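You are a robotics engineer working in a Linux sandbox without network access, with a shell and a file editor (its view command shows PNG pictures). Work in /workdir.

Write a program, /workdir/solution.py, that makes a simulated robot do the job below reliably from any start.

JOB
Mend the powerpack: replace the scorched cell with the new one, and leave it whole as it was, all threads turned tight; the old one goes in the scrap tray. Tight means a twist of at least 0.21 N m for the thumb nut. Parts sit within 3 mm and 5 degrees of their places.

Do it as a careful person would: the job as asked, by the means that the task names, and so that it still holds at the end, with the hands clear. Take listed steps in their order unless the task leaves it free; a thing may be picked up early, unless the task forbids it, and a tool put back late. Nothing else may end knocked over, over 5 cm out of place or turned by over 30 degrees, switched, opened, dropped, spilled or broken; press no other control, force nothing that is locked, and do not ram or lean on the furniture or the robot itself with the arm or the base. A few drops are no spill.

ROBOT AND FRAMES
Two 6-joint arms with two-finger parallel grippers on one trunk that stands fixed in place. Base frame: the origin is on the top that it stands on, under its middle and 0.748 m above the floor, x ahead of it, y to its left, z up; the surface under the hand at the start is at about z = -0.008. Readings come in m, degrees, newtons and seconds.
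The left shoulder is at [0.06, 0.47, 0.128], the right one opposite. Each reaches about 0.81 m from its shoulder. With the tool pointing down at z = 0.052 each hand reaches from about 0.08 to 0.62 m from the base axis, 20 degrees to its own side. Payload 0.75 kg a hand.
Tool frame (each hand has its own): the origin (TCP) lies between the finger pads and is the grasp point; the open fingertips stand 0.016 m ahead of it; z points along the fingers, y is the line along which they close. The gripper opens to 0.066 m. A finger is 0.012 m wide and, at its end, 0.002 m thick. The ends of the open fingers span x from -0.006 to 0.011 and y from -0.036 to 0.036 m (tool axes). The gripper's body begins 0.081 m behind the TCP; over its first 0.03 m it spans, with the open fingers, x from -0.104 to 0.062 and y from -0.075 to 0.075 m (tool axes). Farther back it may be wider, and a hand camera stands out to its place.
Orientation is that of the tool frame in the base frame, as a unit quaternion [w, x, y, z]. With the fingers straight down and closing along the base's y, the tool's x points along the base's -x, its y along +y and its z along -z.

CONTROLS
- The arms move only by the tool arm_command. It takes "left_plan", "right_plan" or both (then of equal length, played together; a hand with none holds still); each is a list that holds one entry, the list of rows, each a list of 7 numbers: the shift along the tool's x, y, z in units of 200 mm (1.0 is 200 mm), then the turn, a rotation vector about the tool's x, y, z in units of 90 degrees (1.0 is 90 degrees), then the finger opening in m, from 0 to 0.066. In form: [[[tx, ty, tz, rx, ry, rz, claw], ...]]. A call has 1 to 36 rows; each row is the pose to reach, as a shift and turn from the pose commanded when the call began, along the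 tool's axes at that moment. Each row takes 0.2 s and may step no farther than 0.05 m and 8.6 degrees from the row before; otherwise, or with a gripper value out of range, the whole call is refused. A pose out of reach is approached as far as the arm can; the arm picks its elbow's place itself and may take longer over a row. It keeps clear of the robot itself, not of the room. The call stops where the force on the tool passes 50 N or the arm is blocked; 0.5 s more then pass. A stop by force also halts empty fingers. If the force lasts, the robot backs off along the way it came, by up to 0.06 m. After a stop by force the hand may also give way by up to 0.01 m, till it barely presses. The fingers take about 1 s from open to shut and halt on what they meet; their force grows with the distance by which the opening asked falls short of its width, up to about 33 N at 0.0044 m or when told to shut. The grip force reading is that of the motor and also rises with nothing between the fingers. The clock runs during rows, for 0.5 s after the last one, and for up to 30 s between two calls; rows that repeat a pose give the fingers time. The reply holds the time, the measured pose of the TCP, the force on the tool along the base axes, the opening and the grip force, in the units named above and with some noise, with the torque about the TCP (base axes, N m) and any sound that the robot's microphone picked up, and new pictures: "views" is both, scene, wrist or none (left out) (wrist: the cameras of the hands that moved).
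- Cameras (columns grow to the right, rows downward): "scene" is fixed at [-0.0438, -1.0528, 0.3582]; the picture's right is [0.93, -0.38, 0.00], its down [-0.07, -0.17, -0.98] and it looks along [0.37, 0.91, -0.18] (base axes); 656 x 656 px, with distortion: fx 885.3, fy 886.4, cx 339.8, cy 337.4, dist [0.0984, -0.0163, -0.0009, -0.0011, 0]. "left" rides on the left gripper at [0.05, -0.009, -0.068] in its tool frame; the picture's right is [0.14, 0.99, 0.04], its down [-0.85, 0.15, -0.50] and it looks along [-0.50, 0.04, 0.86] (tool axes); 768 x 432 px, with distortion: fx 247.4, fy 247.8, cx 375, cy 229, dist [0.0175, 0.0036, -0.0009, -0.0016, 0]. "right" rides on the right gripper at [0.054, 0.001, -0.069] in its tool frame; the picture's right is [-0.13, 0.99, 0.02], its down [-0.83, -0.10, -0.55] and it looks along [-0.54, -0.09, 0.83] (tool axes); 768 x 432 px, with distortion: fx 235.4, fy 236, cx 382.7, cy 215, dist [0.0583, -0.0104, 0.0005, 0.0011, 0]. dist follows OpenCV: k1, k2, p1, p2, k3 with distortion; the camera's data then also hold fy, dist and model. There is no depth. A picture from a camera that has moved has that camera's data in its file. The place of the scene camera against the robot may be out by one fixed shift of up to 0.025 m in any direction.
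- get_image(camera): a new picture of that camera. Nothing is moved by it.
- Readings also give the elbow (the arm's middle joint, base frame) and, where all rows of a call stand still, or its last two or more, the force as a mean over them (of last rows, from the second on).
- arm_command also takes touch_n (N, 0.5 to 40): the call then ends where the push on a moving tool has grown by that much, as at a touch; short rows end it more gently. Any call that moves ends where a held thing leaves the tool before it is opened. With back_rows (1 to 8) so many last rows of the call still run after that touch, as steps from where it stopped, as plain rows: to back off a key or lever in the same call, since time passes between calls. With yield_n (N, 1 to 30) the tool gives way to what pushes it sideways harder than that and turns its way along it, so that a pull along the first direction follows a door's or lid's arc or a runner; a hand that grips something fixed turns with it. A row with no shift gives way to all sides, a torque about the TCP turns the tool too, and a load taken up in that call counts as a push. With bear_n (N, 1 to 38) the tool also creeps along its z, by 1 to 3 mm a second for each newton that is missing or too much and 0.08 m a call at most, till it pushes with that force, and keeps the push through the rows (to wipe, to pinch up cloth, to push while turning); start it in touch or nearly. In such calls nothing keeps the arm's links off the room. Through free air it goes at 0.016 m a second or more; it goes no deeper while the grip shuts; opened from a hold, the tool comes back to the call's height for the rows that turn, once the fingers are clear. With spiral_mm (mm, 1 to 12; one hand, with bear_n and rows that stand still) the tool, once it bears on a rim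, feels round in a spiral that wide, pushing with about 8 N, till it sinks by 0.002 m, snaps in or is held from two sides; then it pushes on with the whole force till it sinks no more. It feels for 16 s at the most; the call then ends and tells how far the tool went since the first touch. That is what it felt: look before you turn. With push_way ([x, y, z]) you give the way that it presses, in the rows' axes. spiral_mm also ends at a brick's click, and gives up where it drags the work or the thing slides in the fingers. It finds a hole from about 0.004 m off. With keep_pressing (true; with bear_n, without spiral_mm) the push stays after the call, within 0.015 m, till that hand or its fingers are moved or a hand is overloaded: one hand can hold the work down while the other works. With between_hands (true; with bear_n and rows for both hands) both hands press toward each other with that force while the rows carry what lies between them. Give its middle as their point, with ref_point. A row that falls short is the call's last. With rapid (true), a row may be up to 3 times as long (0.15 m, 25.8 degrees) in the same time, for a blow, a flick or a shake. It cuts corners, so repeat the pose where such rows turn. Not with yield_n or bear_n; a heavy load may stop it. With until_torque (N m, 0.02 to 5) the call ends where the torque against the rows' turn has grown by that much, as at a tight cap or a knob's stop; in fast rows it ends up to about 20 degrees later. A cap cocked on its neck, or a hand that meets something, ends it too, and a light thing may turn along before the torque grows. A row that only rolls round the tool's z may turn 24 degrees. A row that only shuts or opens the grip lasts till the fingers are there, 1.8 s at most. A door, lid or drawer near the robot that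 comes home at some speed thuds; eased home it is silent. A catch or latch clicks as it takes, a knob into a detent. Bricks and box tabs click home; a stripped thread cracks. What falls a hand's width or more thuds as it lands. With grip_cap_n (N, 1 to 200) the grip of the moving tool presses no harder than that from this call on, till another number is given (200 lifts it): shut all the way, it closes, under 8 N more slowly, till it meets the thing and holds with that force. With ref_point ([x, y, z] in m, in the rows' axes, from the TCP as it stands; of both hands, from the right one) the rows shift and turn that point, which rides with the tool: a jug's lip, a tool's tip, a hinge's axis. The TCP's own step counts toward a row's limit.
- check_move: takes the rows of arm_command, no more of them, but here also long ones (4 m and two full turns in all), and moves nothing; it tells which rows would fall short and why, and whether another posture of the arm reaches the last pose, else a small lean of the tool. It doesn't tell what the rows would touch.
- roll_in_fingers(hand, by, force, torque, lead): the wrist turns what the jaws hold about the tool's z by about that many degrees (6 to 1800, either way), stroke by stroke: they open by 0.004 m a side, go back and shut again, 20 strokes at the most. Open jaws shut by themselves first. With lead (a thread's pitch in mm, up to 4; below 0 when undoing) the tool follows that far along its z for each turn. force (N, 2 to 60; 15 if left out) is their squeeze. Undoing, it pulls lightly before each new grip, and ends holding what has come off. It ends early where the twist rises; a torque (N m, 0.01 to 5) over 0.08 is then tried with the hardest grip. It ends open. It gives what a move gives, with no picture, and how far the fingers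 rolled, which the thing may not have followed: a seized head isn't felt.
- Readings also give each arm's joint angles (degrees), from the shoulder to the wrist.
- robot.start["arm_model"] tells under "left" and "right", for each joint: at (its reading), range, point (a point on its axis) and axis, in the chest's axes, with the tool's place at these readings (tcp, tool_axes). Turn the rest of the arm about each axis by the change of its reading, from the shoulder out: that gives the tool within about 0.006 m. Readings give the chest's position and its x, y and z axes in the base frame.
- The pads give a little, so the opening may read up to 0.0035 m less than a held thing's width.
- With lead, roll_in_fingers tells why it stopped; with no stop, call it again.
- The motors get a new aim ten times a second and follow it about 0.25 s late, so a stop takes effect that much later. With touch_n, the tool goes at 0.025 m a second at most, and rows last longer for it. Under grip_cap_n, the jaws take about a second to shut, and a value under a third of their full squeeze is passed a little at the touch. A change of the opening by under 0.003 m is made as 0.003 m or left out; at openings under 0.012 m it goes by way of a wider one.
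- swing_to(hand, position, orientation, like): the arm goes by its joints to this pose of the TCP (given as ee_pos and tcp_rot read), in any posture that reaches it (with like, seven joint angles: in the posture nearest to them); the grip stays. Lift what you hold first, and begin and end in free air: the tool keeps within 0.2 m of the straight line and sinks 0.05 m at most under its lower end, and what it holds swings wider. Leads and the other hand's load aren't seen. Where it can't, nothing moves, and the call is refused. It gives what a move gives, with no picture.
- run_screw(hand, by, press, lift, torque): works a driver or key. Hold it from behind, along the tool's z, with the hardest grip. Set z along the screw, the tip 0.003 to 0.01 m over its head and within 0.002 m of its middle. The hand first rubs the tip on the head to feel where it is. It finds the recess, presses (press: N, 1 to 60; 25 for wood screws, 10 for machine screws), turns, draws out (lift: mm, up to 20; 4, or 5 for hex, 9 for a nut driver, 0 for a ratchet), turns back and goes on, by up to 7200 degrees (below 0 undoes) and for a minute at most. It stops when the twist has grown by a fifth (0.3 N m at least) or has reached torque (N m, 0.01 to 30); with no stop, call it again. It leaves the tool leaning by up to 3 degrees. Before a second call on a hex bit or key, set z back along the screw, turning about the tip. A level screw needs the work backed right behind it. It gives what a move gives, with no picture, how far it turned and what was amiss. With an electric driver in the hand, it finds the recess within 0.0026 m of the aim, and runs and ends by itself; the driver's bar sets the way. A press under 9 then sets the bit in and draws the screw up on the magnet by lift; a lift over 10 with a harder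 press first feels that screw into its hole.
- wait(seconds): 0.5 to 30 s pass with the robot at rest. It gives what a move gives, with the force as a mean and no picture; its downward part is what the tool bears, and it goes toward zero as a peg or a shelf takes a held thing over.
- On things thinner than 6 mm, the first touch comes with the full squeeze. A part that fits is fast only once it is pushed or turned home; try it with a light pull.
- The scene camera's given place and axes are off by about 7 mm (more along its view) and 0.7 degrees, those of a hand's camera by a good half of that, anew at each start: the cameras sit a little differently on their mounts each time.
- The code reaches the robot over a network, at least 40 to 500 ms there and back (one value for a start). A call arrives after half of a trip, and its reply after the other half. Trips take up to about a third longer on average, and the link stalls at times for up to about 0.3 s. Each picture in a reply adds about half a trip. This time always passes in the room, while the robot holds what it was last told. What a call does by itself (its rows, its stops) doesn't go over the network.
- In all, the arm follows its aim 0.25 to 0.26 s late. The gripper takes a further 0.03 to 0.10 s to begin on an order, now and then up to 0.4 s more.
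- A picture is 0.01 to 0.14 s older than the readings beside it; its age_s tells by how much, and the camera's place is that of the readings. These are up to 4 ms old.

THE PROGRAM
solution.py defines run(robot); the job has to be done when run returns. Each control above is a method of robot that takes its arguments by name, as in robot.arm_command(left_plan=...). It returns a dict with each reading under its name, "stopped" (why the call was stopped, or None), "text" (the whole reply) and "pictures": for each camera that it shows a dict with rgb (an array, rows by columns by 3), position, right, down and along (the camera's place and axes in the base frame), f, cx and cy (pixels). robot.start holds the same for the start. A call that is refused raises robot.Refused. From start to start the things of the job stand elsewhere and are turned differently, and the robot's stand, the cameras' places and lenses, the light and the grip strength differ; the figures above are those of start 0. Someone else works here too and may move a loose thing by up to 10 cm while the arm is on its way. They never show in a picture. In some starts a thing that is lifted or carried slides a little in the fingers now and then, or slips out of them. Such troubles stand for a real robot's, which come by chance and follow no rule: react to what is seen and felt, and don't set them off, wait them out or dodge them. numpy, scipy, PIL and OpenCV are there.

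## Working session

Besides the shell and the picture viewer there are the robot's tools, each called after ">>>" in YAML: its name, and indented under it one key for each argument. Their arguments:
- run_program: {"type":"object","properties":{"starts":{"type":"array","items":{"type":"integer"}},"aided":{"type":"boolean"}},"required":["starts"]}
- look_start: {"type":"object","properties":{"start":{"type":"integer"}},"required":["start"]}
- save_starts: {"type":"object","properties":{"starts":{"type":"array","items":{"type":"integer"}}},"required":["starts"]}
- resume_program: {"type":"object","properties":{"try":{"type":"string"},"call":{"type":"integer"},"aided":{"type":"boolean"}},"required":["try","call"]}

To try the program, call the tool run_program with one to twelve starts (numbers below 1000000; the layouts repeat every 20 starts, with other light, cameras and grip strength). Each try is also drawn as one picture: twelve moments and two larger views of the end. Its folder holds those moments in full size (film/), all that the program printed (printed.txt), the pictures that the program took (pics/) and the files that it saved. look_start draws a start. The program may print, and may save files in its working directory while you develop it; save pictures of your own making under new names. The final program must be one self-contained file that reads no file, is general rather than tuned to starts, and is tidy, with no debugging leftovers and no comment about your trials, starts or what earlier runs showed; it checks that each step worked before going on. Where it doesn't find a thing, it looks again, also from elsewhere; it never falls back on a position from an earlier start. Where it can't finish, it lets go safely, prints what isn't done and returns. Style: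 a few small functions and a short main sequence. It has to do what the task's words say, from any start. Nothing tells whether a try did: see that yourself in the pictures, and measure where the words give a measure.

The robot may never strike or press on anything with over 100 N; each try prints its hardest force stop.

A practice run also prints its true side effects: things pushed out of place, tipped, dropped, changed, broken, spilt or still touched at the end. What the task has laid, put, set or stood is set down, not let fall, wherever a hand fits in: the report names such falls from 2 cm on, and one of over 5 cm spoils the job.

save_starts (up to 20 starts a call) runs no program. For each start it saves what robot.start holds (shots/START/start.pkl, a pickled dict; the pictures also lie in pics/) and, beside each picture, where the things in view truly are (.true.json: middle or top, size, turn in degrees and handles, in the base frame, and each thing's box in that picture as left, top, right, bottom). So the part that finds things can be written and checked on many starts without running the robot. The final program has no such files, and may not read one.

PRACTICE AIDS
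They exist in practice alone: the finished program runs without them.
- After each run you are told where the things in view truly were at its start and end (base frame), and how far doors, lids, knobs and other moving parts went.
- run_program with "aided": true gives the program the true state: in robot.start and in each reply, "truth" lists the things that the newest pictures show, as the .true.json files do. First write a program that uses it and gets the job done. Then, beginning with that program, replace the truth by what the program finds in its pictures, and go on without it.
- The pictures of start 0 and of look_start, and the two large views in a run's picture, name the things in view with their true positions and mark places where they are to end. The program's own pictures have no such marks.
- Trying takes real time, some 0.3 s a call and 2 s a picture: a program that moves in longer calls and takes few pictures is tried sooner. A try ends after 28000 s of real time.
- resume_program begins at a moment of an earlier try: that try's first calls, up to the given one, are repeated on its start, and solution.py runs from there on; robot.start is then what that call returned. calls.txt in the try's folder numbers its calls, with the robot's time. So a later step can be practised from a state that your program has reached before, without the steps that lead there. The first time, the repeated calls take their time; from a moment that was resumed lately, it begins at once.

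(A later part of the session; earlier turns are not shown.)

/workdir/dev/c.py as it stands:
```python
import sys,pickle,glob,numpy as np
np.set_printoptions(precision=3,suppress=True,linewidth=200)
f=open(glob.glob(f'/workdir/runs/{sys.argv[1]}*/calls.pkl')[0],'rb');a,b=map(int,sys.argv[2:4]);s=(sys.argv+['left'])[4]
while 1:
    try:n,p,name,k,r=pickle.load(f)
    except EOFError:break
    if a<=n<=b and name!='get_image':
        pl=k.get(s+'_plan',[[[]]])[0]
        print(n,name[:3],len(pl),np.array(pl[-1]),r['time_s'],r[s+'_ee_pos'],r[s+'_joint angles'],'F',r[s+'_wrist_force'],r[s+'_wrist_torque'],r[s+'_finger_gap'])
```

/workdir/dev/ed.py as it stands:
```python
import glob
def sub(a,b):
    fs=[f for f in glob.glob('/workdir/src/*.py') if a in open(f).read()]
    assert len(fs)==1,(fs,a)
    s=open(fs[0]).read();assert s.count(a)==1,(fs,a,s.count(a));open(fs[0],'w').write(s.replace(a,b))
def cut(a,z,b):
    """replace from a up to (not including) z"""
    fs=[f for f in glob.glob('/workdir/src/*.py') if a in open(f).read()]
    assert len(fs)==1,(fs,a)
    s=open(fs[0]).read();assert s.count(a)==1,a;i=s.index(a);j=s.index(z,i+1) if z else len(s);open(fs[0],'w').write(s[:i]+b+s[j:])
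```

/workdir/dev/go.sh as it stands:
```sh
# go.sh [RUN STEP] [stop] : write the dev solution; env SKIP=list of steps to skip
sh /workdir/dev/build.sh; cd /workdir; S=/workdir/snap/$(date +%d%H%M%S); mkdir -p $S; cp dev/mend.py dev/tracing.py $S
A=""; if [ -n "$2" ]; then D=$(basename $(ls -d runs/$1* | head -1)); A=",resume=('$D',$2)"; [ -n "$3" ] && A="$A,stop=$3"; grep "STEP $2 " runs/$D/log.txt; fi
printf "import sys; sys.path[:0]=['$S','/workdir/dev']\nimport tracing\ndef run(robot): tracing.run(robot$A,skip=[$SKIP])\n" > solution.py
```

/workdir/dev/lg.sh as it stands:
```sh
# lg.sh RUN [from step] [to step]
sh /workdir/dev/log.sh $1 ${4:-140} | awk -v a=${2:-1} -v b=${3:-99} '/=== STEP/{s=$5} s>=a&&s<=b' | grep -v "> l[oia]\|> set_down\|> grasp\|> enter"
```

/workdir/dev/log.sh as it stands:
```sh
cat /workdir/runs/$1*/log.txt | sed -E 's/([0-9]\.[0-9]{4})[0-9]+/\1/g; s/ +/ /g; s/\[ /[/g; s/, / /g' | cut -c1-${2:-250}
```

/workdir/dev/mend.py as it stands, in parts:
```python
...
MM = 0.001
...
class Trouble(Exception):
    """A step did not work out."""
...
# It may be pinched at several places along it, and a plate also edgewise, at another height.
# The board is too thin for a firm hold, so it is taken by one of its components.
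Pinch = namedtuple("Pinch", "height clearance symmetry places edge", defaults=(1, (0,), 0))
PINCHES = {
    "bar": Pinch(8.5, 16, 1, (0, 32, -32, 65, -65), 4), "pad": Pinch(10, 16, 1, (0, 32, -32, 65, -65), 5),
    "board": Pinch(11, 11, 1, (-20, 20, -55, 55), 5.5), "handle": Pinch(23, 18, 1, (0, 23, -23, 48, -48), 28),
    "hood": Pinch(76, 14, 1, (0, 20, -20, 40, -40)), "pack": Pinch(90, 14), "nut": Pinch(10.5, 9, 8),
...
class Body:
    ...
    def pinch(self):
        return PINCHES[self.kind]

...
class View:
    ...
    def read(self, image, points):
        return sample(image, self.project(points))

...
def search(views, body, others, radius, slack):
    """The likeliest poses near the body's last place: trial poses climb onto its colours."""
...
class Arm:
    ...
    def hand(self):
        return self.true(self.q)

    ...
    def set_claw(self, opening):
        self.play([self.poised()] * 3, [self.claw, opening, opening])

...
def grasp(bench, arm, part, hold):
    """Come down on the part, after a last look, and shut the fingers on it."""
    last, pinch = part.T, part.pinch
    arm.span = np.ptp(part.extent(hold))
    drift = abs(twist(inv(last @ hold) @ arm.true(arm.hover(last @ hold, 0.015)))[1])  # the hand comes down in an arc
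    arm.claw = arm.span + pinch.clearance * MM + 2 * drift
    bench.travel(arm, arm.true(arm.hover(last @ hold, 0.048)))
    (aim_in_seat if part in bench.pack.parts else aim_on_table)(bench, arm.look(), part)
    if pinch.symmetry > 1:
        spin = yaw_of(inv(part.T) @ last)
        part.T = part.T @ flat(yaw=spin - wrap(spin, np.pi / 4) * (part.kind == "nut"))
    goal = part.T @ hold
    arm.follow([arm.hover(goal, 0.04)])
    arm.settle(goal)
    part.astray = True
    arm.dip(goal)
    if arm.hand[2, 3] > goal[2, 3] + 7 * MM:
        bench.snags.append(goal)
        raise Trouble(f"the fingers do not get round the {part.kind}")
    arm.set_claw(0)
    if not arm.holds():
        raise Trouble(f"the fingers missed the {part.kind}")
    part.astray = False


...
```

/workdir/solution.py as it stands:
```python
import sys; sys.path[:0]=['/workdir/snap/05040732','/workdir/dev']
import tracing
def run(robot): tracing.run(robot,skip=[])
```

```bash
cd /workdir; sh dev/lg.sh 064_start151 11 14 150 | cut -c1-130; sh dev/log.sh 064_start151 220 | grep "calibrate\|place_cam"
```

```text
[351 p81] === STEP 11 put_on bar t1169 cpu222
[355 p82] match pack 0.64 c1.00 d [0. 0. -0. 0. 0. -0.] err[-4.7 -1.8 2.3] tilt0 
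[357 p83] match bar 0.98 c1.00 d [-0. 0. 0. 0. 0. -0.] err[-3.1 -1.1 1.6] tilt0 
[359 p84] match bar 0.98 c1.00 d [0. 0. -0. 0.1 0. 0. ] err[-2.8 -0.9 1.6] tilt0 
[364 p84] settle [-0.2 -0.2 0. 0.2 -0.1 0.1]
[366 p84] dip [0.2 -0.7 0.1 0. -0.3 0.4] lag0.22
[367 p84] set_claw gap 0.033
[368 p85] match bar 0.96 c0.87 d [0.7 -0.8 -0.2 0.1 0. 0.2] err[-2.1 -0.7 1.6] tilt0 
[368 p85] match bar 0.94 c0.87 d [0.9 -0.8 -0.2 0.1 0. 0.2] err[-1.9 -0.7 1.6] tilt0 
[370 p86] match bar 0.95 c0.80 d [0. -0.1 -0.2 -0.1 -0.3 -0.3] err[-4. -0.6 0.8] tilt9 
[370 p86] check_load x2.9 z8.2 pitch-0.0
[372 p87] match bar 0.91 c1.00 d [0. -0. 0. -0.1 0.1 -0.3] err[-4.1 -1.5 2.1] tilt0 
[372 p87] check_load x2.8 z8.2 pitch-0.1
[375 p87] settle [0.2 0.3 0. 0.2 -0.6 -0.3]
[376 p87] dip [0.4 0.5 -5.5 1.1 -0.5 -0.3] lag0.18
[377 p88] match bar 0.92 c1.00 d [0.1 -0. 0. -0.2 -0. -0.2] err[-4.6 -1.5 2.4] tilt1 
[377 p88] check_load x2.8 z8.2 pitch-0.1
[378 p88] slide [-0. -0.1 0.8 0.2 -0.1 0.1] lag-0.08
[379 p88] dip [1.1 0.8 -0.2 1. 0.2 -0. ] lag1.49
[380 p88] === STEP 12 put_on pad t1255 cpu229
[383 p89] match pack 0.94 c1.00 d [-0. 0. 0. 0. 0. 0.] err[-4.7 -1.1 1.7] tilt0 
[385 p90] match pad 0.97 c1.00 d [0. -0. 0. -0. 0. -0.] err[-2.2 -3.2 3.6] tilt0 
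[387 p91] match pad 0.97 c1.00 d [-0. 0. -0. -0. -0. -0.] err[-2.1 -2.8 3.6] tilt0 
[394 p91] settle [-0.1 0.1 0. 0.2 -0.2 0.1]
[397 p91] dip [0.4 -0.2 -0.3 0. -0.2 0.2] lag0.23
[398 p91] set_claw gap 0.033
[399 p92] match pad 0.97 c1.00 d [0.5 -0.3 -0.5 -0. -0.2 0.2] err[-1.7 -3.1 3.1] tilt0 
[399 p92] match pad 0.95 c1.00 d [0.6 -0.3 -0.5 -0. -0.2 0.2] err[-1.5 -3.1 3.2] tilt0 
[401 p93] match pad 0.93 c1.00 d [0.1 -0. -0.5 -0.1 -0.3 -0.1] err[-2.7 -2.9 3.1] tilt7 
[401 p93] check_load x3.2 z8.2 pitch0.2
[403 p94] match pad 0.96 c1.00 d [0. -0.1 -0.1 -0. -0. -0.1] err[-4.8 -1.8 2.1] tilt0 
[403 p94] check_load x3.2 z8.3 pitch0.2
[404 p94] settle [-0.2 0.2 0. 0.3 -0.1 -0.1]
[405 p94] dip [-0.2 0.7 -0.3 -0. -0.2 -0.2] lag1.37
[406 p95] match pad 0.95 c1.00 d [0. -0.1 0. 0. -0.2 -0.1] err[-3.6 -1.4 2.4] tilt0 
[406 p95] check_load x3.2 z8.3 pitch0.4
[407 p95] settle [0. -0.5 0. 0. -0. -0.2]
[408 p95] dip [-0.2 -0.5 -0.4 0.3 0.1 0.2] lag0.80
[409 p96] match pad 0.95 c1.00 d [0. -0.1 0. 0. -0.3 -0.1] err[-4. -1.6 2.3] tilt0 
[409 p96] check_load x3.1 z8.2 pitch0.7
[412 p96] settle [0.2 0. 0. 0. -0.7 -0.1]
[413 p96] dip [-0.4 -0.3 -4.6 0.6 -0.3 -0.2] lag0.27
[414 p97] match pad 0.94 c1.00 d [0.1 -0.1 0.1 0.1 -3.6 -0.1] err[-4.1 -1.1 1.6] tilt3 
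[414 p97] check_load x3.4 z8.1 pitch4.4
[417 p97] settle [0. -0.4 0. 0.3 -0.7 -0.2]
[418 p97] dip [0.4 -0.8 -1. 0.3 -0.8 -0.3] lag0.86
[419 p98] match pad 0.95 c1.00 d [0. -0.1 0. -0. -0.8 -0.1] err[-3.7 -1.5 1.6] tilt0 
[419 p98] check_load x3.4 z8.1 pitch5.2
[421 p98] settle [0. -0.3 0. 0.1 -0.3 0.2]
[422 p98] dip [-0.7 -1.2 -5.5 0.8 -0. -0.1] lag0.14
[423 p99] match pad 0.96 c1.00 d [0. -0.1 0.2 -0. -4.1 -0.2] err[-4.3 -1.4 1.7] tilt4 
[423 p99] check_load x3.7 z8.0 pitch9.3
[427 p99] settle [-0.1 -0.4 0. 0.3 -0.5 0.1]
[428 p99] dip [-0.1 -0.5 -2.2 0.5 -0.5 0.1] lag0.70
[429 p100] match pad 0.97 c1.00 d [0. -0. 0. -0.1 -0.6 -0.2] err[-4.5 -1.7 5.5] tilt0 
[429 p100] check_load x3.7 z7.9 pitch9.9
[435 p100] settle [0.2 0.3 0. -0.1 -0.3 0.1]
[436 p100] dip [0.2 -0.1 -0.6 -0.1 -0.3 0.2] lag0.91
[437 p101] match pad 0.97 c1.00 d [0. -0.1 0. -0. -0.2 -0.1] err[-4.1 -1.7 2.1] tilt0 
[437 p101] check_load x3.7 z7.9 pitch10.1
[439 p101] settle [-0.5 0. 0. 0.3 -0.4 0.1]
[440 p101] dip [0.1 0. -5.2 1. -0.3 0. ] lag0.21
[441 p102] match pad 0.98 c1.00 d [0. -0. 0.1 0. -3.9 -0. ] err[-4. -1.9 2. ] tilt3 
[441 p102] check_load x4.1 z7.9 pitch13.9
[444 p102] settle [-0. -0.1 0. 0.4 -0.4 0. ]
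[445 p102] dip [0.3 -0.1 -5.7 1.1 -0.3 0.2] lag0.15
[446 p103] match pad 0.97 c1.00 d [0. -0. 0.1 0. -4.2 -0.1] err[-4.4 -1.5 2.1] tilt3 
[446 p103] check_load x4.4 z7.9 pitch17.9
[450 p103] settle [0.3 -0.2 0. 0.3 -0.6 0.2]
[451 p103] dip [-0.1 0. -7.9 1.5 -0.3 0.2] lag-0.23
[452 p104] match pad 0.98 c1.00 d [0. -0. 0.1 0. -1.7 -0.2] err[-4.6 -1.2 2.3] tilt1 
[452 p104] check_load x4.6 z7.9 pitch19.6
[453 p104] slide [-0.3 -0.5 -1. 0.1 -0.2 -0. ] lag-0.27
[454 p104] dip [1. 0.6 -1.1 1.1 -0.3 -0.1] lag1.33
[455 p104] === STEP 13 put_on board t1438 cpu236
[458 p105] match pack 0.95 c1.00 d [-0. -0. 0. -0. 0.1 -0. ] err[-4.9 -1.2 1.7] tilt0 
[460 p106] match board 0.71 c0.67 d [0. 0. -0. 0. -0. -0.] err[-1.2 -4.3 2.5] tilt0 
[462 p107] match board 0.74 c0.80 d [0. -0. -0. -0. -0. -0.] err[-1.5 -3.5 3.4] tilt0 
[466 p107] settle [0.3 -0.1 0. 0.3 -0.5 -0.1]
[469 p107] dip [0.7 -0.9 0.3 -0.1 -0.5 0.3] lag0.09
[470 p107] set_claw gap 0.0198
[471 p108] match board 0.71 c0.36 d [0.9 -1.3 -0.9 -0.1 -0.7 0.4] err[-0.6 -3.7 1.8] tilt0 
[471 p108] match board 0.69 c0.36 d [0.9 -1.3 -0.9 -0.1 -0.7 0.4] err[-0.6 -3.7 1.8] tilt0 
[473 p109] match board 0.67 c0.30 d [0.1 0. -0.4 -0.4 -0.7 0. ] err[-1.6 -3.4 2.6] tilt7 
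[473 p109] check_load x-15.6 z8.9 pitch0.1
[476 p110] match board 0.68 c0.20 d [0.1 -0. 0.2 -0. 0.3 0.1] err[-4.4 -1.9 2. ] tilt0 
[476 p110] check_load x-15.7 z8.7 pitch-0.2
[478 p110] settle [-0.6 0.3 0. -0.2 -0.4 0.1]
[479 p110] dip [0.2 -0.1 -6.6 0.5 -0.2 0. ] lag0.02
[480 p111] match board 0.67 c0.22 d [0. 0. -0. 0. -0.1 0.2] err[-4.3 -2.3 1.4] tilt1 
[480 p111] check_load x-15.8 z8.7 pitch-0.2
[481 p111] slide [0.3 -0.4 0.4 0. -0.2 0.1] lag-0.04
[482 p111] dip [0.8 -0.3 -1. 0.9 0.2 0.1] lag1.36
[483 p111] === STEP 14 put_on hood t1516 cpu245
[486 p112] match pack 0.73 c0.66 d [0. 0. -0. 0. -0. -0.] err[-5.7 -1.3 1.2] tilt0 
[488 p113] match hood 0.97 c1.00 d [-0. -0.1 0. -0.1 0. -0. ] err[0.1 -4.6 4. ] tilt0 
[490 p114] match hood 0.95 c1.00 d [-0. -0.2 0. -0.1 -0. -0. ] err[-0.1 -4.1 3.6] tilt0 
[493 p114] settle [0.2 -0. -0. 0.2 -0.7 -0.2]
[495 p114] dip [-0. 0.2 -1. 0.1 -0.5 -0.3] lag-0.11
[496 p114] set_claw gap 0.0528
[497 p115] match hood 0.96 c1.00 d [-0. 0.2 -0.3 -0. -0.2 0.1] err[-0.6 -3.6 3.6] tilt0 
[497 p115] match hood 0.95 c1.00 d [-16. 0.2 -0.3 -0. -0.2 0.1] err[-14.5 -11.6 3.6] tilt0 
[499 p116] match hood 0.95 c1.00 d [-0. 0. -0.3 -0. -0.2 0.3] err[-0.8 -3.4 3.3] tilt7 
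[499 p116] check_load x3.1 z7.2 pitch-0.3
[502 p117] match hood 0.96 c0.96 d [-0. 0. -0. -0. -0.1 0.3] err[-5. -1.6 2.7] tilt0 
[502 p117] check_load x3.1 z7.2 pitch-0.2
[503 p117] settle [-0.2 0.1 -0. 0.3 0.1 -0.1]
[504 p117] slide [-0.3 0.1 -1.8 0. 0. 0.3] lag-0.13
[505 p117] settle [-0.6 0.3 0. 0.2 0.1 0.2]
[506 p117] dip [0.5 1. 0.6 -0.3 -0.3 0.2] lag1.43
[507 p118] match hood 0.97 c0.57 d [-0. 0. 0. -0. 0.1 0.3] err[-3.5 -1.2 2. ] tilt0 
[507 p118] check_load x3.1 z7.2 pitch-0.3
[509 p118] settle [0.1 -0.2 0. 0. -0.3 0. ]
[510 p118] dip [0.3 -0.8 0.8 -0.2 -0.4 0. ] lag1.13
[511 p119] match hood 0.97 c0.57 d [-0. 0. 0. -0. -0. 0.3] err[-3.7 -1.8 2.2] tilt0 
[511 p119] check_load x3.1 z7.2 pitch-0.3
[514 p119] settle [-0.1 0.3 0. -0.1 -0.6 -0.1]
[515 p119] dip [-0.2 -0.2 0.7 -0.3 -0.6 -0.1] lag1.12
[516 p120] match hood 0.97 c0.62 d [-0. 0. 0. -0. -0.1 0.2] err[-4. -2.2 2. ] tilt0 
[516 p120] check_load x3.1 z7.2 pitch-0.2
[521 p120] settle [0.2 0.1 0. -0.1 -0.7 -0.2]
[522 p120] dip [0.1 -0.2 0.5 -0.3 -0.6 -0.1] lag1.11
[523 p121] match hood 0.97 c0.57 d [-0. 0. 0. -0. -0.1 0.2] err[-3.3 -1.6 1.7] tilt0 
[523 p121] check_load x3.1 z7.2 pitch-0.1
[526 p121] settle [0.2 -0.4 0. -0.3 -0.6 -0. ]
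[527 p121] dip [0.8 -0.7 0.6 -0.5 -0.6 -0.1] lag1.08
[528 p122] match hood 0.97 c0.57 d [-0. 0. 0. -0. 0. 0.2] err[-4. -1.2 1.8] tilt0 
[528 p122] check_load x3.1 z7.2 pitch-0.2
[532 p122] settle [-0.1 -0. 0. 0.2 -0.4 -0. ]
[533 p122] dip [-0.3 0.4 -8.8 1.5 0.1 -0.1] lag-0.35
[534 p123] match hood 0.97 c0.33 d [-0. 0. -0. -0. -0. 0.2] err[-4.1 -2.1 2.4] tilt2 
[534 p123] check_load x3.1 z7.2 pitch-0.2
[535 p123] slide [1.2 0. -3.2 0.4 0.1 0.1] lag-2.05
[536 p123] dip [1.6 0.5 0.9 0.8 0. 0.1] lag1.60
[25 p10] place_camera [47.3 1.4 -65.1] given [46.2 -2.4 -67.8]
[46 p20] place_camera [44.4 -3.7 -61. ] given [45.1 -3. -68.6]
[46 p20] calibrate [-0. -0.4 -0.1 1.3 -0. -0.5] [0. 0. 0.5 -0. -0.1 0.1] [0.1 -0.1 0. ] s0.955 [168.9 125.1 -5.3 0. 0. 53. ] err[-4.1 -2.9 2.7] tilt0 [0.95]
[46 p20] calibrate [-0. -0.4 -0. 1.3 -0.1 -0.4] [0. 0. 0.5 -0.4 -0.1 0.1] [0.1 -0.1 0. ] s0.954 [168.5 124.4 -5.7 0. 0. 53. ] err[-4.5 -3.6 2.3] tilt0 [0.95]
[46 p20] calibrate [0.4 0.1 -0.7 -1.6 0.7 -2. ] [-5.4 -2.6 0.8 -0.3 -0. 0. ] [-0.3 -0.1 -0. ] s0.954 [168.5 124.4 -5.7 0. 0. 53. ] err[-4.5 -3.6 2.3] tilt0 [0.95]
[46 p20] calibrate [0.3 0.6 -1. -1.7 0.6 -2.1] [-7.1 -4.8 1.4 0.1 -0. 0. ] [-0.3 -0.2 -0. ] s0.954 [168.5 124.4 -5.7 0. 0. 53. ] err[-4.5 -3.6 2.3] tilt0 [0.95]
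[64 p29] calibrate [0. -0.6 0.2 1.4 -0.1 -0.3] [0. -0. 0.5 -0.6 -0.1 0.6] [-0. -0. 0.] s0.952 [168.3 125.7 -5.6 0. 0. 53.2] err[-4.7 -2.3 2.4] tilt0 [0.95]
[64 p29] calibrate [0.5 0.7 -1. -1.7 0.5 -2.1] [-5.9 -3.1 1.3 0.2 0. 0. ] [-0.3 -0.2 -0. ] s0.952 [168.3 125.7 -5.6 0. 0. 53.2] err[-4.7 -2.3 2.4] tilt0 [0.95]
```

```bash
cd /workdir/dev; python c.py 064_start154 571 586; python tpos.py 064_start154 "powerpack base" 131 136; cat tpos.py
```

```text
571 arm 3 [ 0.005  0.01  -0.05   0.005  0.014  0.001  0.   ] 1484.1 [0.3433, 0.065, 0.1344] [53.2, 29.2, 0.0, 66.0, 4.4, 85.6, 156.0] F [3.9, -3.0, -0.1] [0.25, 0.3, -0.05] 0.0256
572 arm 16 [ 0.     0.    -0.001  0.     0.    -0.517  0.   ] 1488.0 [0.3437, 0.0645, 0.1343] [53.2, 29.2, 0.0, 66.0, 4.5, 85.4, -157.0] F [1.1, 1.7, -0.7] [-0.61, 0.04, 0.05] 0.0256
573 arm 19 [ 0.  -0.   0.   0.  -0.   0.5  0. ] 1493.1 [0.3432, 0.0636, 0.134] [53.3, 29.2, 0.0, 66.0, 4.5, 85.4, 157.6] F [4.2, -3.9, -0.4] [0.31, 0.16, -0.06] 0.0256
574 arm 16 [ 0.     0.001 -0.011 -0.     0.003 -0.5    0.   ] 1496.9 [0.3436, 0.0644, 0.1342] [53.1, 29.2, 0.0, 66.1, 4.7, 85.4, -157.2] F [2.5, -1.2, -5.2] [-0.38, 0.22, 0.08] 0.0256
575 arm 19 [ 0.001 -0.001  0.01   0.    -0.003  0.5    0.   ] 1502.1 [0.3411, 0.0626, 0.1348] [53.5, 29.2, 0.0, 66.0, 4.7, 85.6, 157.4] F [4.0, -7.1, 0.6] [0.22, 0.19, -0.02] 0.0256
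576 arm 16 [-0.    -0.001  0.01   0.    -0.003 -0.5    0.   ] 1505.9 [0.3426, 0.064, 0.1352] [53.3, 29.1, 0.0, 66.0, 4.7, 85.6, -157.2] F [-2.2, 3.4, 0.3] [-0.14, 0.17, 0.03] 0.0256
577 arm 19 [-0.001  0.001 -0.013 -0.     0.003  0.5    0.   ] 1511.1 [0.338, 0.0606, 0.1372] [53.9, 29.0, 0.0, 65.9, 4.9, 85.6, 157.8] F [-5.1, 2.8, 0.5] [-0.27, -0.12, 0.0] 0.0239
578 arm 10 [-0.002 -0.005  0.07  -0.026  0.01   1.97   0.   ] 1513.7 [0.3439, 0.0656, 0.1393] [53.1, 28.8, 0.0, 65.8, 4.6, 86.0, -19.0] F [-1.7, 7.1, 7.8] [-0.19, 0.63, 0.07] 0.0229
579 arm 3 [-0.    -0.001 -0.007 -0.001 -0.002  0.2    0.   ] 1514.9 [0.3445, 0.0661, 0.1389] [53.0, 28.9, 0.0, 65.8, 4.5, 86.1, -37.1] F [-5.4, 13.0, 5.4] [-0.39, 0.35, 0.12] 0.0229
580 arm 3 [0.    0.    0.002 0.    0.    0.2   0.   ] 1516.0 [0.3462, 0.0676, 0.1383] [52.9, 28.9, 0.0, 65.8, 4.2, 86.1, -55.6] F [0.6, 5.1, 8.0] [0.12, 0.52, 0.04] 0.0231
581 arm 3 [0.    0.    0.003 0.001 0.    0.2   0.   ] 1517.2 [0.3484, 0.069, 0.1374] [52.7, 29.0, 0.0, 65.8, 3.9, 86.1, -73.6] F [-0.1, 8.0, 6.1] [0.13, 0.31, -0.01] 0.0229
582 arm 3 [0.    0.    0.004 0.001 0.    0.2   0.   ] 1518.4 [0.349, 0.0682, 0.1369] [52.7, 29.1, 0.0, 65.8, 3.9, 85.8, -91.5] F [-4.5, 12.4, 3.7] [-0.13, -0.26, -0.02] 0.0225
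583 arm 3 [ 0.     0.     0.003  0.001 -0.     0.2    0.   ] 1519.6 [0.3478, 0.0672, 0.1363] [52.8, 29.1, 0.0, 65.8, 4.0, 85.7, -109.2] F [-1.9, 8.3, 5.2] [-0.1, -0.04, 0.0] 0.0221
584 arm 3 [ 0.021 -0.011 -0.082 -0.016  0.012 -0.01   0.037] 1521.0 [0.3457, 0.0662, 0.1364] [53.0, 29.1, 0.0, 65.7, 4.2, 85.8, -109.3] F [-2.8, 2.4, -3.5] [-0.12, -0.24, -0.02] 0.0359
585 arm 15 [ 0.387 -0.336 -0.472 -0.022 -0.006 -0.376  0.037] 1524.6 [0.4055, 0.1557, 0.2195] [40.1, 22.6, 0.0, 60.5, 5.1, 97.3, -87.5] F [12.4, -11.5, 6.3] [0.26, 0.16, -0.05] 0.0361
586 arm 3 [-0.012  0.007  0.027  0.008  0.001  0.004  0.066] 1526.2 [0.4054, 0.1557, 0.2195] [40.1, 22.6, 0.0, 60.5, 5.1, 97.3, -87.5] F [1.2, -1.7, -0.1] [0.06, -0.05, -0.02] 0.0659
131 [([394, 131, 60], -125.0, 0)]
134 [([382, 135, 60], -123.0, 0)]
136 [([380, 134, 60], -123.0, 0)]
from rm import *
r,name,a,b=sys.argv[1],sys.argv[2],int(sys.argv[3]),int(sys.argv[4]);last=None
for n in range(a,b+1):
    try:D,ms=load(r,n)
    except FileNotFoundError:break
    ts=[(np.round(np.array(t['centre'])*1e3).astype(int).tolist(),t['yaw'],t['tilt']) for t in D['truth'] if t['name']==name and (name!='cell' or t['centre'][2]<.032)]
    if ts and ts!=last:print(n,ts);last=ts
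```

```bash
cd /workdir; python - <<'E'
import glob,re,collections
import numpy as np
M=collections.defaultdict(list)
for d in sorted(glob.glob('runs/0[3-6]*')):
    try:L=open(d+'/log.txt').read().split('\n')
    except: continue
    if int(d[5:8])<40: continue
    m={};step=-1
    for i,l in enumerate(L):
        g=re.search(r'=== STEP (\d+)',l)
        if g: step=int(g[1])
        g=re.search(r'match ([a-z ]+) (\d\.\d\d)',l)
        if g:
            k,s=g[1],float(g[2])
            held=i+1<len(L) and 'check_load' in L[i+1]
            if k=='pack': k+=' open' if step in(9,10,11) else ' covered'
            if k=='nut' and not held: k+=' seat' if step in(2,3) else ' other'
            k+=' held'*held
            if s>0 or held or k.startswith('pack'): m[k]=min(m.get(k,9),s)
    for k,s in m.items(): M[k].append((s,d[5:8]+'_'+d[14:]))
for k,v in sorted(M.items()):
    v.sort();print(k,len(v),'med',v[len(v)//2][0],v[:9])
E
```

```text
bar 47 med 0.94 [(0.64, '059_96'), (0.78, '063_133'), (0.79, '051_65'), (0.81, '063_124'), (0.82, '063_126'), (0.85, '056_79'), (0.86, '055_63'), (0.87, '059_95'), (0.87, '063_120')]
bar held 46 med 0.93 [(0.79, '056_78'), (0.82, '063_126'), (0.84, '051_62'), (0.85, '056_71'), (0.87, '063_120'), (0.88, '062_111'), (0.88, '064_143'), (0.89, '056_61'), (0.89, '056_73')]
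board 48 med 0.67 [(0.3, '063_120'), (0.32, '058_73'), (0.34, '056_79'), (0.34, '063_129'), (0.35, '063_127'), (0.47, '059_95'), (0.49, '063_126'), (0.51, '059_90'), (0.53, '059_84')]
board held 48 med 0.72 [(0.57, '063_127'), (0.61, '063_133'), (0.63, '056_73'), (0.64, '051_62'), (0.64, '063_130'), (0.65, '056_71'), (0.65, '063_120'), (0.66, '058_73'), (0.66, '062_111')]
cell 42 med 0.59 [(0.19, '062_103'), (0.24, '063_126'), (0.3, '062_111'), (0.39, '062_114'), (0.43, '064_151'), (0.44, '062_101'), (0.44, '064_141'), (0.48, '055_66'), (0.51, '056_71')]
cell held 42 med 0.65 [(0.47, '063_120'), (0.48, '059_90'), (0.5, '055_77'), (0.5, '063_130'), (0.5, '064_151'), (0.53, '062_111'), (0.54, '055_72'), (0.55, '055_66'), (0.55, '056_61')]
handle 50 med 0.68 [(0.23, '059_90'), (0.23, '059_95'), (0.37, '059_87'), (0.5, '062_105'), (0.51, '062_101'), (0.52, '063_126'), (0.53, '062_117'), (0.56, '064_151'), (0.57, '064_143')]
handle held 49 med 0.6 [(0.49, '051_62'), (0.49, '055_72'), (0.5, '056_78'), (0.5, '063_130'), (0.52, '051_65'), (0.52, '064_143'), (0.53, '059_95'), (0.54, '056_71'), (0.54, '056_73')]
hood 49 med 0.95 [(0.32, '062_108'), (0.34, '056_70'), (0.67, '058_73'), (0.73, '063_126'), (0.89, '055_66'), (0.89, '056_73'), (0.9, '064_143'), (0.91, '051_62'), (0.91, '056_71')]
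hood held 48 med 0.94 [(0.0, '056_70'), (0.74, '063_126'), (0.77, '056_78'), (0.83, '055_66'), (0.84, '063_124'), (0.85, '056_61'), (0.86, '062_111'), (0.86, '064_154'), (0.87, '051_62')]
nut held 52 med 0.59 [(0.0, '055_77'), (0.0, '056_61'), (0.0, '056_78'), (0.0, '064_155'), (0.38, '045_52'), (0.39, '064_143'), (0.4, '063_124'), (0.41, '056_69'), (0.44, '055_72')]
nut other 38 med 0.75 [(0.3, '062_117'), (0.35, '062_101'), (0.45, '048_52'), (0.69, '063_126'), (0.7, '056_71'), (0.7, '064_141'), (0.71, '063_130'), (0.72, '051_62'), (0.72, '056_61')]
nut seat 49 med 0.81 [(0.39, '059_80'), (0.67, '064_143'), (0.71, '063_126'), (0.72, '056_78'), (0.74, '059_95'), (0.75, '055_66'), (0.75, '056_79'), (0.75, '059_90'), (0.75, '064_141')]
old cell 45 med 0.51 [(0.31, '062_105'), (0.33, '062_102'), (0.35, '059_90'), (0.41, '055_72'), (0.41, '056_61'), (0.43, '056_79'), (0.43, '064_143'), (0.44, '055_77'), (0.45, '055_63')]
old cell held 45 med 0.55 [(0.38, '063_126'), (0.41, '056_78'), (0.42, '043_49'), (0.42, '062_103'), (0.44, '056_79'), (0.45, '055_77'), (0.45, '063_120'), (0.47, '064_143'), (0.48, '051_62')]
pack covered 69 med 0.64 [(0.0, '044_52'), (0.0, '063_130'), (0.54, '056_69'), (0.55, '046_59'), (0.56, '063_126'), (0.58, '059_96'), (0.58, '063_120'), (0.59, '055_66'), (0.59, '055_72')]
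pack open 46 med 0.61 [(0.47, '055_63'), (0.5, '064_141'), (0.52, '064_145'), (0.53, '059_90'), (0.53, '063_124'), (0.55, '051_62'), (0.55, '063_130'), (0.56, '056_71'), (0.57, '056_70')]
pad 50 med 0.96 [(0.75, '059_93'), (0.83, '064_143'), (0.85, '056_61'), (0.87, '063_130'), (0.88, '052_65'), (0.88, '056_79'), (0.93, '063_129'), (0.94, '056_78'), (0.94, '064_154')]
pad held 49 med 0.94 [(0.0, '056_79'), (0.79, '063_126'), (0.86, '051_65'), (0.87, '051_62'), (0.87, '056_78'), (0.89, '056_73'), (0.89, '064_155'), (0.9, '053_65'), (0.9, '056_61')]
stud 35 med 0.69 [(0.53, '063_126'), (0.54, '056_78'), (0.6, '056_61'), (0.6, '063_130'), (0.62, '055_66'), (0.62, '064_148'), (0.64, '059_84'), (0.64, '064_145'), (0.65, '063_133')]
tray 44 med 0.71 [(0.35, '063_133'), (0.42, '062_103'), (0.46, '063_127'), (0.47, '055_68'), (0.51, '051_62'), (0.51, '056_73'), (0.51, '056_79'), (0.58, '055_66'), (0.6, '064_143')]
```

```bash
cd /workdir/dev; python - <<'E'
from ed import *
sub('''# The board is too thin for a firm hold, so it is taken by one of its components.
Pinch = namedtuple("Pinch", "height clearance symmetry places edge", defaults=(1, (0,), 0))
''','''# The board is too thin for a firm hold, so it is taken by a component, the fingers keeping within its edges.
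Pinch = namedtuple("Pinch", "height clearance symmetry places edge widest", defaults=(1, (0,), 0, np.inf))
''')
sub('''(-20, 20, -55, 55), 5.5)''','''(-20, 20, -55, 55), 5.5, 37)''')
sub('''    arm.claw = arm.span + pinch.clearance * MM + 2 * drift
''','''    arm.claw = min(arm.span + pinch.clearance * MM + 2 * drift, pinch.widest * MM * part.size)
''')
sub('''    if arm.hand[2, 3] > goal[2, 3] + 7 * MM:
        bench.snags.append(goal)
        raise Trouble(f"the fingers do not get round the {part.kind}")
    arm.set_claw(0)
''','''    if arm.hand[2, 3] < goal[2, 3] + 7 * MM:
        arm.set_claw(0)
    if arm.gap > arm.span + 2.5 * MM:
        bench.snags.append(goal)
        raise Trouble(f"the fingers do not get round the {part.kind}")
''')
E
cd ..; sh dev/go.sh 064_start155 13 15; cat solution.py; grep -h "set_claw gap" runs/06[34]*/log.txt | awk '{print $NF}' | sort | uniq -c | awk '{printf "%s:%s ",$2,$1}'
```

```text
[363 p93]  === STEP 13 put_on board t1146 cpu249
import sys; sys.path[:0]=['/workdir/snap/05045800','/workdir/dev']
import tracing
def run(robot): tracing.run(robot,resume=('064_start155',13),stop=15,skip=[])
0.0154:1 0.0156:3 0.0157:3 0.0159:3 0.0162:2 0.0164:3 0.0165:3 0.0166:7 0.0168:6 0.0172:3 0.0173:6 0.0175:1 0.0176:2 0.0177:3 0.0178:1 0.018:4 0.0198:4 0.0201:1 0.0205:2 0.0207:2 0.0208:2 0.021:4 0.0211:5 0.0213:2 0.0216:2 0.0217:2 0.0218:5 0.0219:1 0.022:2 0.0221:2 0.0224:2 0.0227:6 0.0229:4 0.023:4 0.0231:2 0.0236:2 0.0238:2 0.0241:2 0.0243:9 0.0245:3 0.0246:5 0.0248:1 0.0249:2 0.0255:6 0.0256:13 0.0258:6 0.0261:17 0.0264:1 0.0266:6 0.0268:12 0.0274:6 0.0275:1 0.0277:5 0.0279:7 0.0327:3 0.033:4 0.0331:1 0.0333:4 0.0342:4 0.0344:2 0.0347:6 0.0349:4 0.0351:4 0.0352:4 0.0354:2 0.0357:2 0.036:5 0.0362:2 0.0364:5 0.037:2 0.0372:6 0.0373:2 0.0374:2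 0.0375:2 0.0377:4 0.0524:2 0.0528:2 0.0534:2 0.0547:4 0.0548:3 0.0549:4 0.0552:4 0.0558:9 0.0564:2 0.0572:4 0.0576:2 0.0578:2 0.0589:4 0.0594:4 0.0598:4 
```

>>> resume_program:
  try: "064_start155"
  call: 363
  aided: true

```text
start 155: the program ran to its end; ended at 1381 s after 81 calls; force stops 0; side effects: none; picture: runs/065_start155/film.png
truly, at the start (base frame, m): powerpack base middle [0.297, 0.04, 0.059], turned -110.0 degrees; cell middle [0.099, -0.273, 0.028], turned -74.0 degrees; pack hood middle [0.297, 0.04, 0.053], turned -110.0 degrees; carrying handle middle [0.297, 0.04, 0.117], turned -110.0 degrees; thumb nut middle [0.325, 0.12, 0.119], turned -79.0 degrees; thumb nut middle [0.268, -0.04, 0.118], turned 139.0 degrees; pack scrap top [0.156, 0.11, 0.0], turned -100.0 degrees; scrap tray middle [0.156, 0.11, 0.01], turned -100.0 degrees; leaflet middle [0.53, 0.097, 0.134], turned -89.0 degrees
truly, at the end (base frame, m): powerpack base middle [0.281, 0.08, 0.059], turned -96.0 degrees; pack hood middle [0.28, 0.081, 0.053], turned -96.0 degrees; carrying handle middle [0.399, 0.431, 0.013], turned 0.0 degrees; thumb nut middle [0.361, 0.49, 0.005], turned 61.0 degrees; thumb nut middle [0.42, 0.49, 0.005], turned -42.0 degrees; scorched cell middle [0.161, 0.109, 0.031], turned -80.0 degrees; pack scrap top [0.156, 0.11, 0.0], turned -100.0 degrees; scrap tray middle [0.156, 0.11, 0.01], turned -100.0 degrees; leaflet middle [0.53, 0.097, 0.134], turned -89.0 degrees; mug middle [-0.083, -0.189, 0.044], turned -167.0 degrees
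```

```bash
cd /workdir; sh dev/lg.sh 065_start155 13 14 150 | cut -c1-130; cd dev; python c.py 065_start155 378 388; cd ..; sh dev/go.sh; cat solution.py
```

```text
[363 p93] === STEP 13 put_on board t0 cpu1
[366 p94] match pack 0.95 c1.00 d [-0. 0. 0. 0. 0. 0.] err[-1.8 -0. 2.6] tilt0 
[368 p95] match board 0.78 c0.80 d [-0. -0. 0. 0. 0. 0.] err[-2.4 -2. 1.4] tilt0 
[368 p95] > seek board t1161
[376 p98] match board 0.80 c0.67 d [-0. 0. -0. 0. -0. -0.] err[-2. -1.4 0.8] tilt0 mytilt0
[376 p98] match board 0.80 c0.67 d [-0. -0. 0. -0. -0. -0.] err[-2. -1.4 0.7] tilt0 mytilt0
[378 p99] match board 0.84 c0.76 d [-0.6 -0.2 -0.2 0. 0.5 -0. ] err[-2.4 -1.9 1.5] tilt0 
[380 p100] match board 0.81 c0.68 d [-0. -0. 0. -0. 0. 0.] err[-3.3 -2. 1.2] tilt0 
[384 p100] settle [0.1 -0.4 0. 0.1 0.2 -0.1]
[388 p100] dip [-0.3 -0.7 0.5 -0. 0.3 -0.1] lag0.51
[389 p100] set_claw gap 0.0201
[391 p101] match board 0.82 c0.50 d [0.1 0.2 0.1 -0.2 0.6 0. ] err[-3.1 -2. 1.2] tilt11 
[391 p101] check_load x-14.8 z17.1 pitch-24.6
[391 p101] spot [80. 220. -1.5 -0. 0. 30. ]
[393 p102] match board 0.83 c0.50 d [-0. 0.2 0. -0.2 0. -0. ] err[-3.4 -1.8 1.7] tilt8 
[393 p102] check_load x-14.8 z17.1 pitch-24.6
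[395 p102] dip [0.3 -0.6 0. -0.2 -0.1 0.3] lag1.39
[399 p103] match board 0.82 c0.80 d [-0. 0. 0.1 -0. 0.1 0. ] err[-2.4 -1.8 1.8] tilt0 
[401 p104] match board 0.68 c0.64 d [0. 0. -0. 0. -0. -0.] err[-2. -1.3 1.6] tilt0 
[406 p104] settle [0. 0.3 0. 0. 0.1 0. ]
[408 p104] dip [0.3 -0.6 -0.3 -0.2 -0.1 0.4] lag-0.17
[409 p104] set_claw gap 0.0201
[410 p105] match board 0.78 c0.53 d [-0.7 -0.4 1.3 -0.1 0.5 0.2] err[-2.4 -1.9 2.1] tilt0 
[410 p105] match board 0.76 c0.53 d [-0.7 -0.4 1.3 -0.1 0.5 0.2] err[-2.4 -1.9 2.1] tilt0 
[412 p106] match board 0.75 c0.53 d [-0.1 0.2 0.7 -0.1 0.3 -0.1] err[-2.3 -1.5 1.1] tilt9 
[412 p106] check_load x-16.3 z7.0 pitch-0.2
[414 p107] match board 0.80 c0.38 d [-0.1 0.2 0.2 -0.2 0. -0.1] err[-0.7 -0.9 2.5] tilt1 
[414 p107] check_load x-16.2 z6.8 pitch-0.2
[416 p107] settle [0.3 -0.3 0. 0.1 0.2 0. ]
[417 p107] dip [0.5 -1.1 -9.7 0.8 0.8 0. ] lag-0.30
[418 p108] match board 0.81 c0.38 d [-0.1 0.2 0. -0.2 0. -0.1] err[-1.4 -1.1 2.4] tilt1 
[418 p108] check_load x-16.2 z6.7 pitch-0.3
[419 p108] slide [0.6 -0.6 -0.8 0.1 -0.2 -0.1] lag-1.14
[420 p108] dip [0.2 -1.1 -0.8 0.6 0.4 -0.2] lag1.15
[421 p108] === STEP 14 put_on hood t1321 cpu31
[424 p109] match pack 0.86 c0.80 d [-0. 0. 0. 0. 0. -0.] err[-1.6 -0.4 1.8] tilt0 
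[426 p110] match hood 0.96 c1.00 d [-0. -0.1 0. -0.1 0. 0. ] err[-1.3 -1.5 1.9] tilt0 
[428 p111] match hood 0.96 c1.00 d [0. -0.1 0. -0.1 0. -0. ] err[-1. -0.9 1.8] tilt0 
[429 p111] settle [0.1 -0.4 -0. -0.3 -0.1 0. ]
[430 p111] dip [-0. -0.2 0.4 -0.3 -0.4 0. ] lag-0.09
[431 p111] set_claw gap 0.0534
[432 p112] match hood 0.96 c1.00 d [0.1 -0. 0.2 -0.2 0.1 0.2] err[-0.7 -0.6 2. ] tilt0 
[432 p112] match hood 0.94 c1.00 d [-0. -0. 0.2 -0.2 0.1 0.2] err[-0.8 -0.6 2. ] tilt0 
[434 p113] match hood 0.96 c1.00 d [0.1 0.2 0.1 -0.1 0.2 0.1] err[-1.5 -0.4 2. ] tilt8 
[434 p113] check_load x3.1 z8.2 pitch-0.6
[436 p114] match hood 0.96 c1.00 d [0. 0.1 -0. -0.2 -0. 0.1] err[-0.9 0.2 2.3] tilt0 
[436 p114] check_load x3.1 z8.3 pitch-0.6
[437 p114] settle [-0.4 -0.1 0. 0.1 -0.1 0.1]
[438 p114] slide [0.6 -0.4 -1.5 -0.1 0. 0.2] lag-0.42
[439 p114] settle [0.4 0.1 0. 0.2 0.2 0.2]
[440 p114] dip [-0.3 -0.1 -12. 1. 0.7 0. ] lag-0.31
[441 p115] match hood 0.95 c0.48 d [0. 0.2 -0. -0.1 0. 0.1] err[-1.2 -0.6 2.2] tilt1 
[441 p115] check_load x3.1 z8.3 pitch-0.6
[442 p115] slide [-0.2 0.1 -4.9 0.4 0.2 0.1] lag-2.40
[443 p115] dip [-0.3 -0. 0.5 0.5 0.3 0.1] lag1.28
[444 p115] END t1381 cpu38
379 arm 11 [-0.085  0.143  0.218  0.103 -0.154 -0.016  0.036] 1210.5 [0.0467, 0.2535, 0.0635] [108.2, -14.0, 0.0, 140.6, -18.7, 59.7, 148.5] F [-3.6, -9.0, -0.5] [0.29, -0.06, 0.1] 0.036
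381 arm 4 [ 0.001  0.027  0.059 -0.025 -0.028  0.011  0.036] 1214.3 [0.0479, 0.2554, 0.0561] [108.4, -12.0, 0.0, 140.7, -18.9, 59.6, 149.0] F [0.8, -1.3, 4.7] [0.08, 0.03, 0.03] 0.036
382 arm 10 [ 0.007 -0.013 -0.018  0.003  0.007 -0.003  0.036] 1217.2 [0.0471, 0.2566, 0.0559] [108.3, -12.0, 0.0, 140.7, -18.6, 59.7, 148.6] F [0.1, 0.9, 0.9] [0.29, -0.13, 0.04] 0.036
383 arm 10 [-0.    -0.001 -0.     0.    -0.     0.     0.036] 1220.1 [0.0479, 0.2564, 0.0561] [108.2, -12.0, 0.0, 140.7, -18.7, 59.7, 148.6] F [1.4, 5.7, 0.5] [0.04, 0.01, 0.07] 0.036
384 arm 10 [-0.     0.    -0.    -0.    -0.     0.003  0.036] 1223.2 [0.0479, 0.2563, 0.0561] [108.2, -12.0, 0.0, 140.7, -18.7, 59.7, 148.3] F [0.9, 3.8, 0.3] [0.02, -0.01, -0.05] 0.036
385 arm 32 [-0.011  0.089  0.205 -0.082 -0.093  0.036  0.036] 1230.5 [0.0533, 0.2733, 0.0173] [108.3, -0.8, 0.0, 140.7, -18.7, 59.7, 148.3] F [1.2, 3.6, 1.6] [0.02, -0.07, -0.01] 0.036
386 arm 3 [ 0.     0.002  0.005 -0.002 -0.002  0.001  0.036] 1232.0 [0.0534, 0.2735, 0.0169] [108.3, -0.7, 0.0, 140.7, -18.7, 59.7, 148.3] F [0.2, 5.0, 8.3] [0.15, -0.03, 0.09] 0.036
387 arm 3 [ 0.     0.001  0.003 -0.001 -0.001  0.001  0.036] 1233.5 [0.0534, 0.2735, 0.0169] [108.3, -0.7, 0.0, 140.7, -18.7, 59.7, 148.3] F [0.3, 4.1, 8.6] [0.26, -0.08, 0.12] 0.036
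388 arm 3 [ 0.     0.001  0.003 -0.001 -0.001  0.001  0.036] 1235.1 [0.0533, 0.2735, 0.0168] [108.3, -0.6, 0.0, 140.6, -18.7, 59.7, 148.3] F [-0.4, 7.9, 14.6] [-0.26, 0.13, -0.11] 0.036
import sys; sys.path[:0]=['/workdir/snap/05052115','/workdir/dev']
import tracing
def run(robot): tracing.run(robot,skip=[])
```

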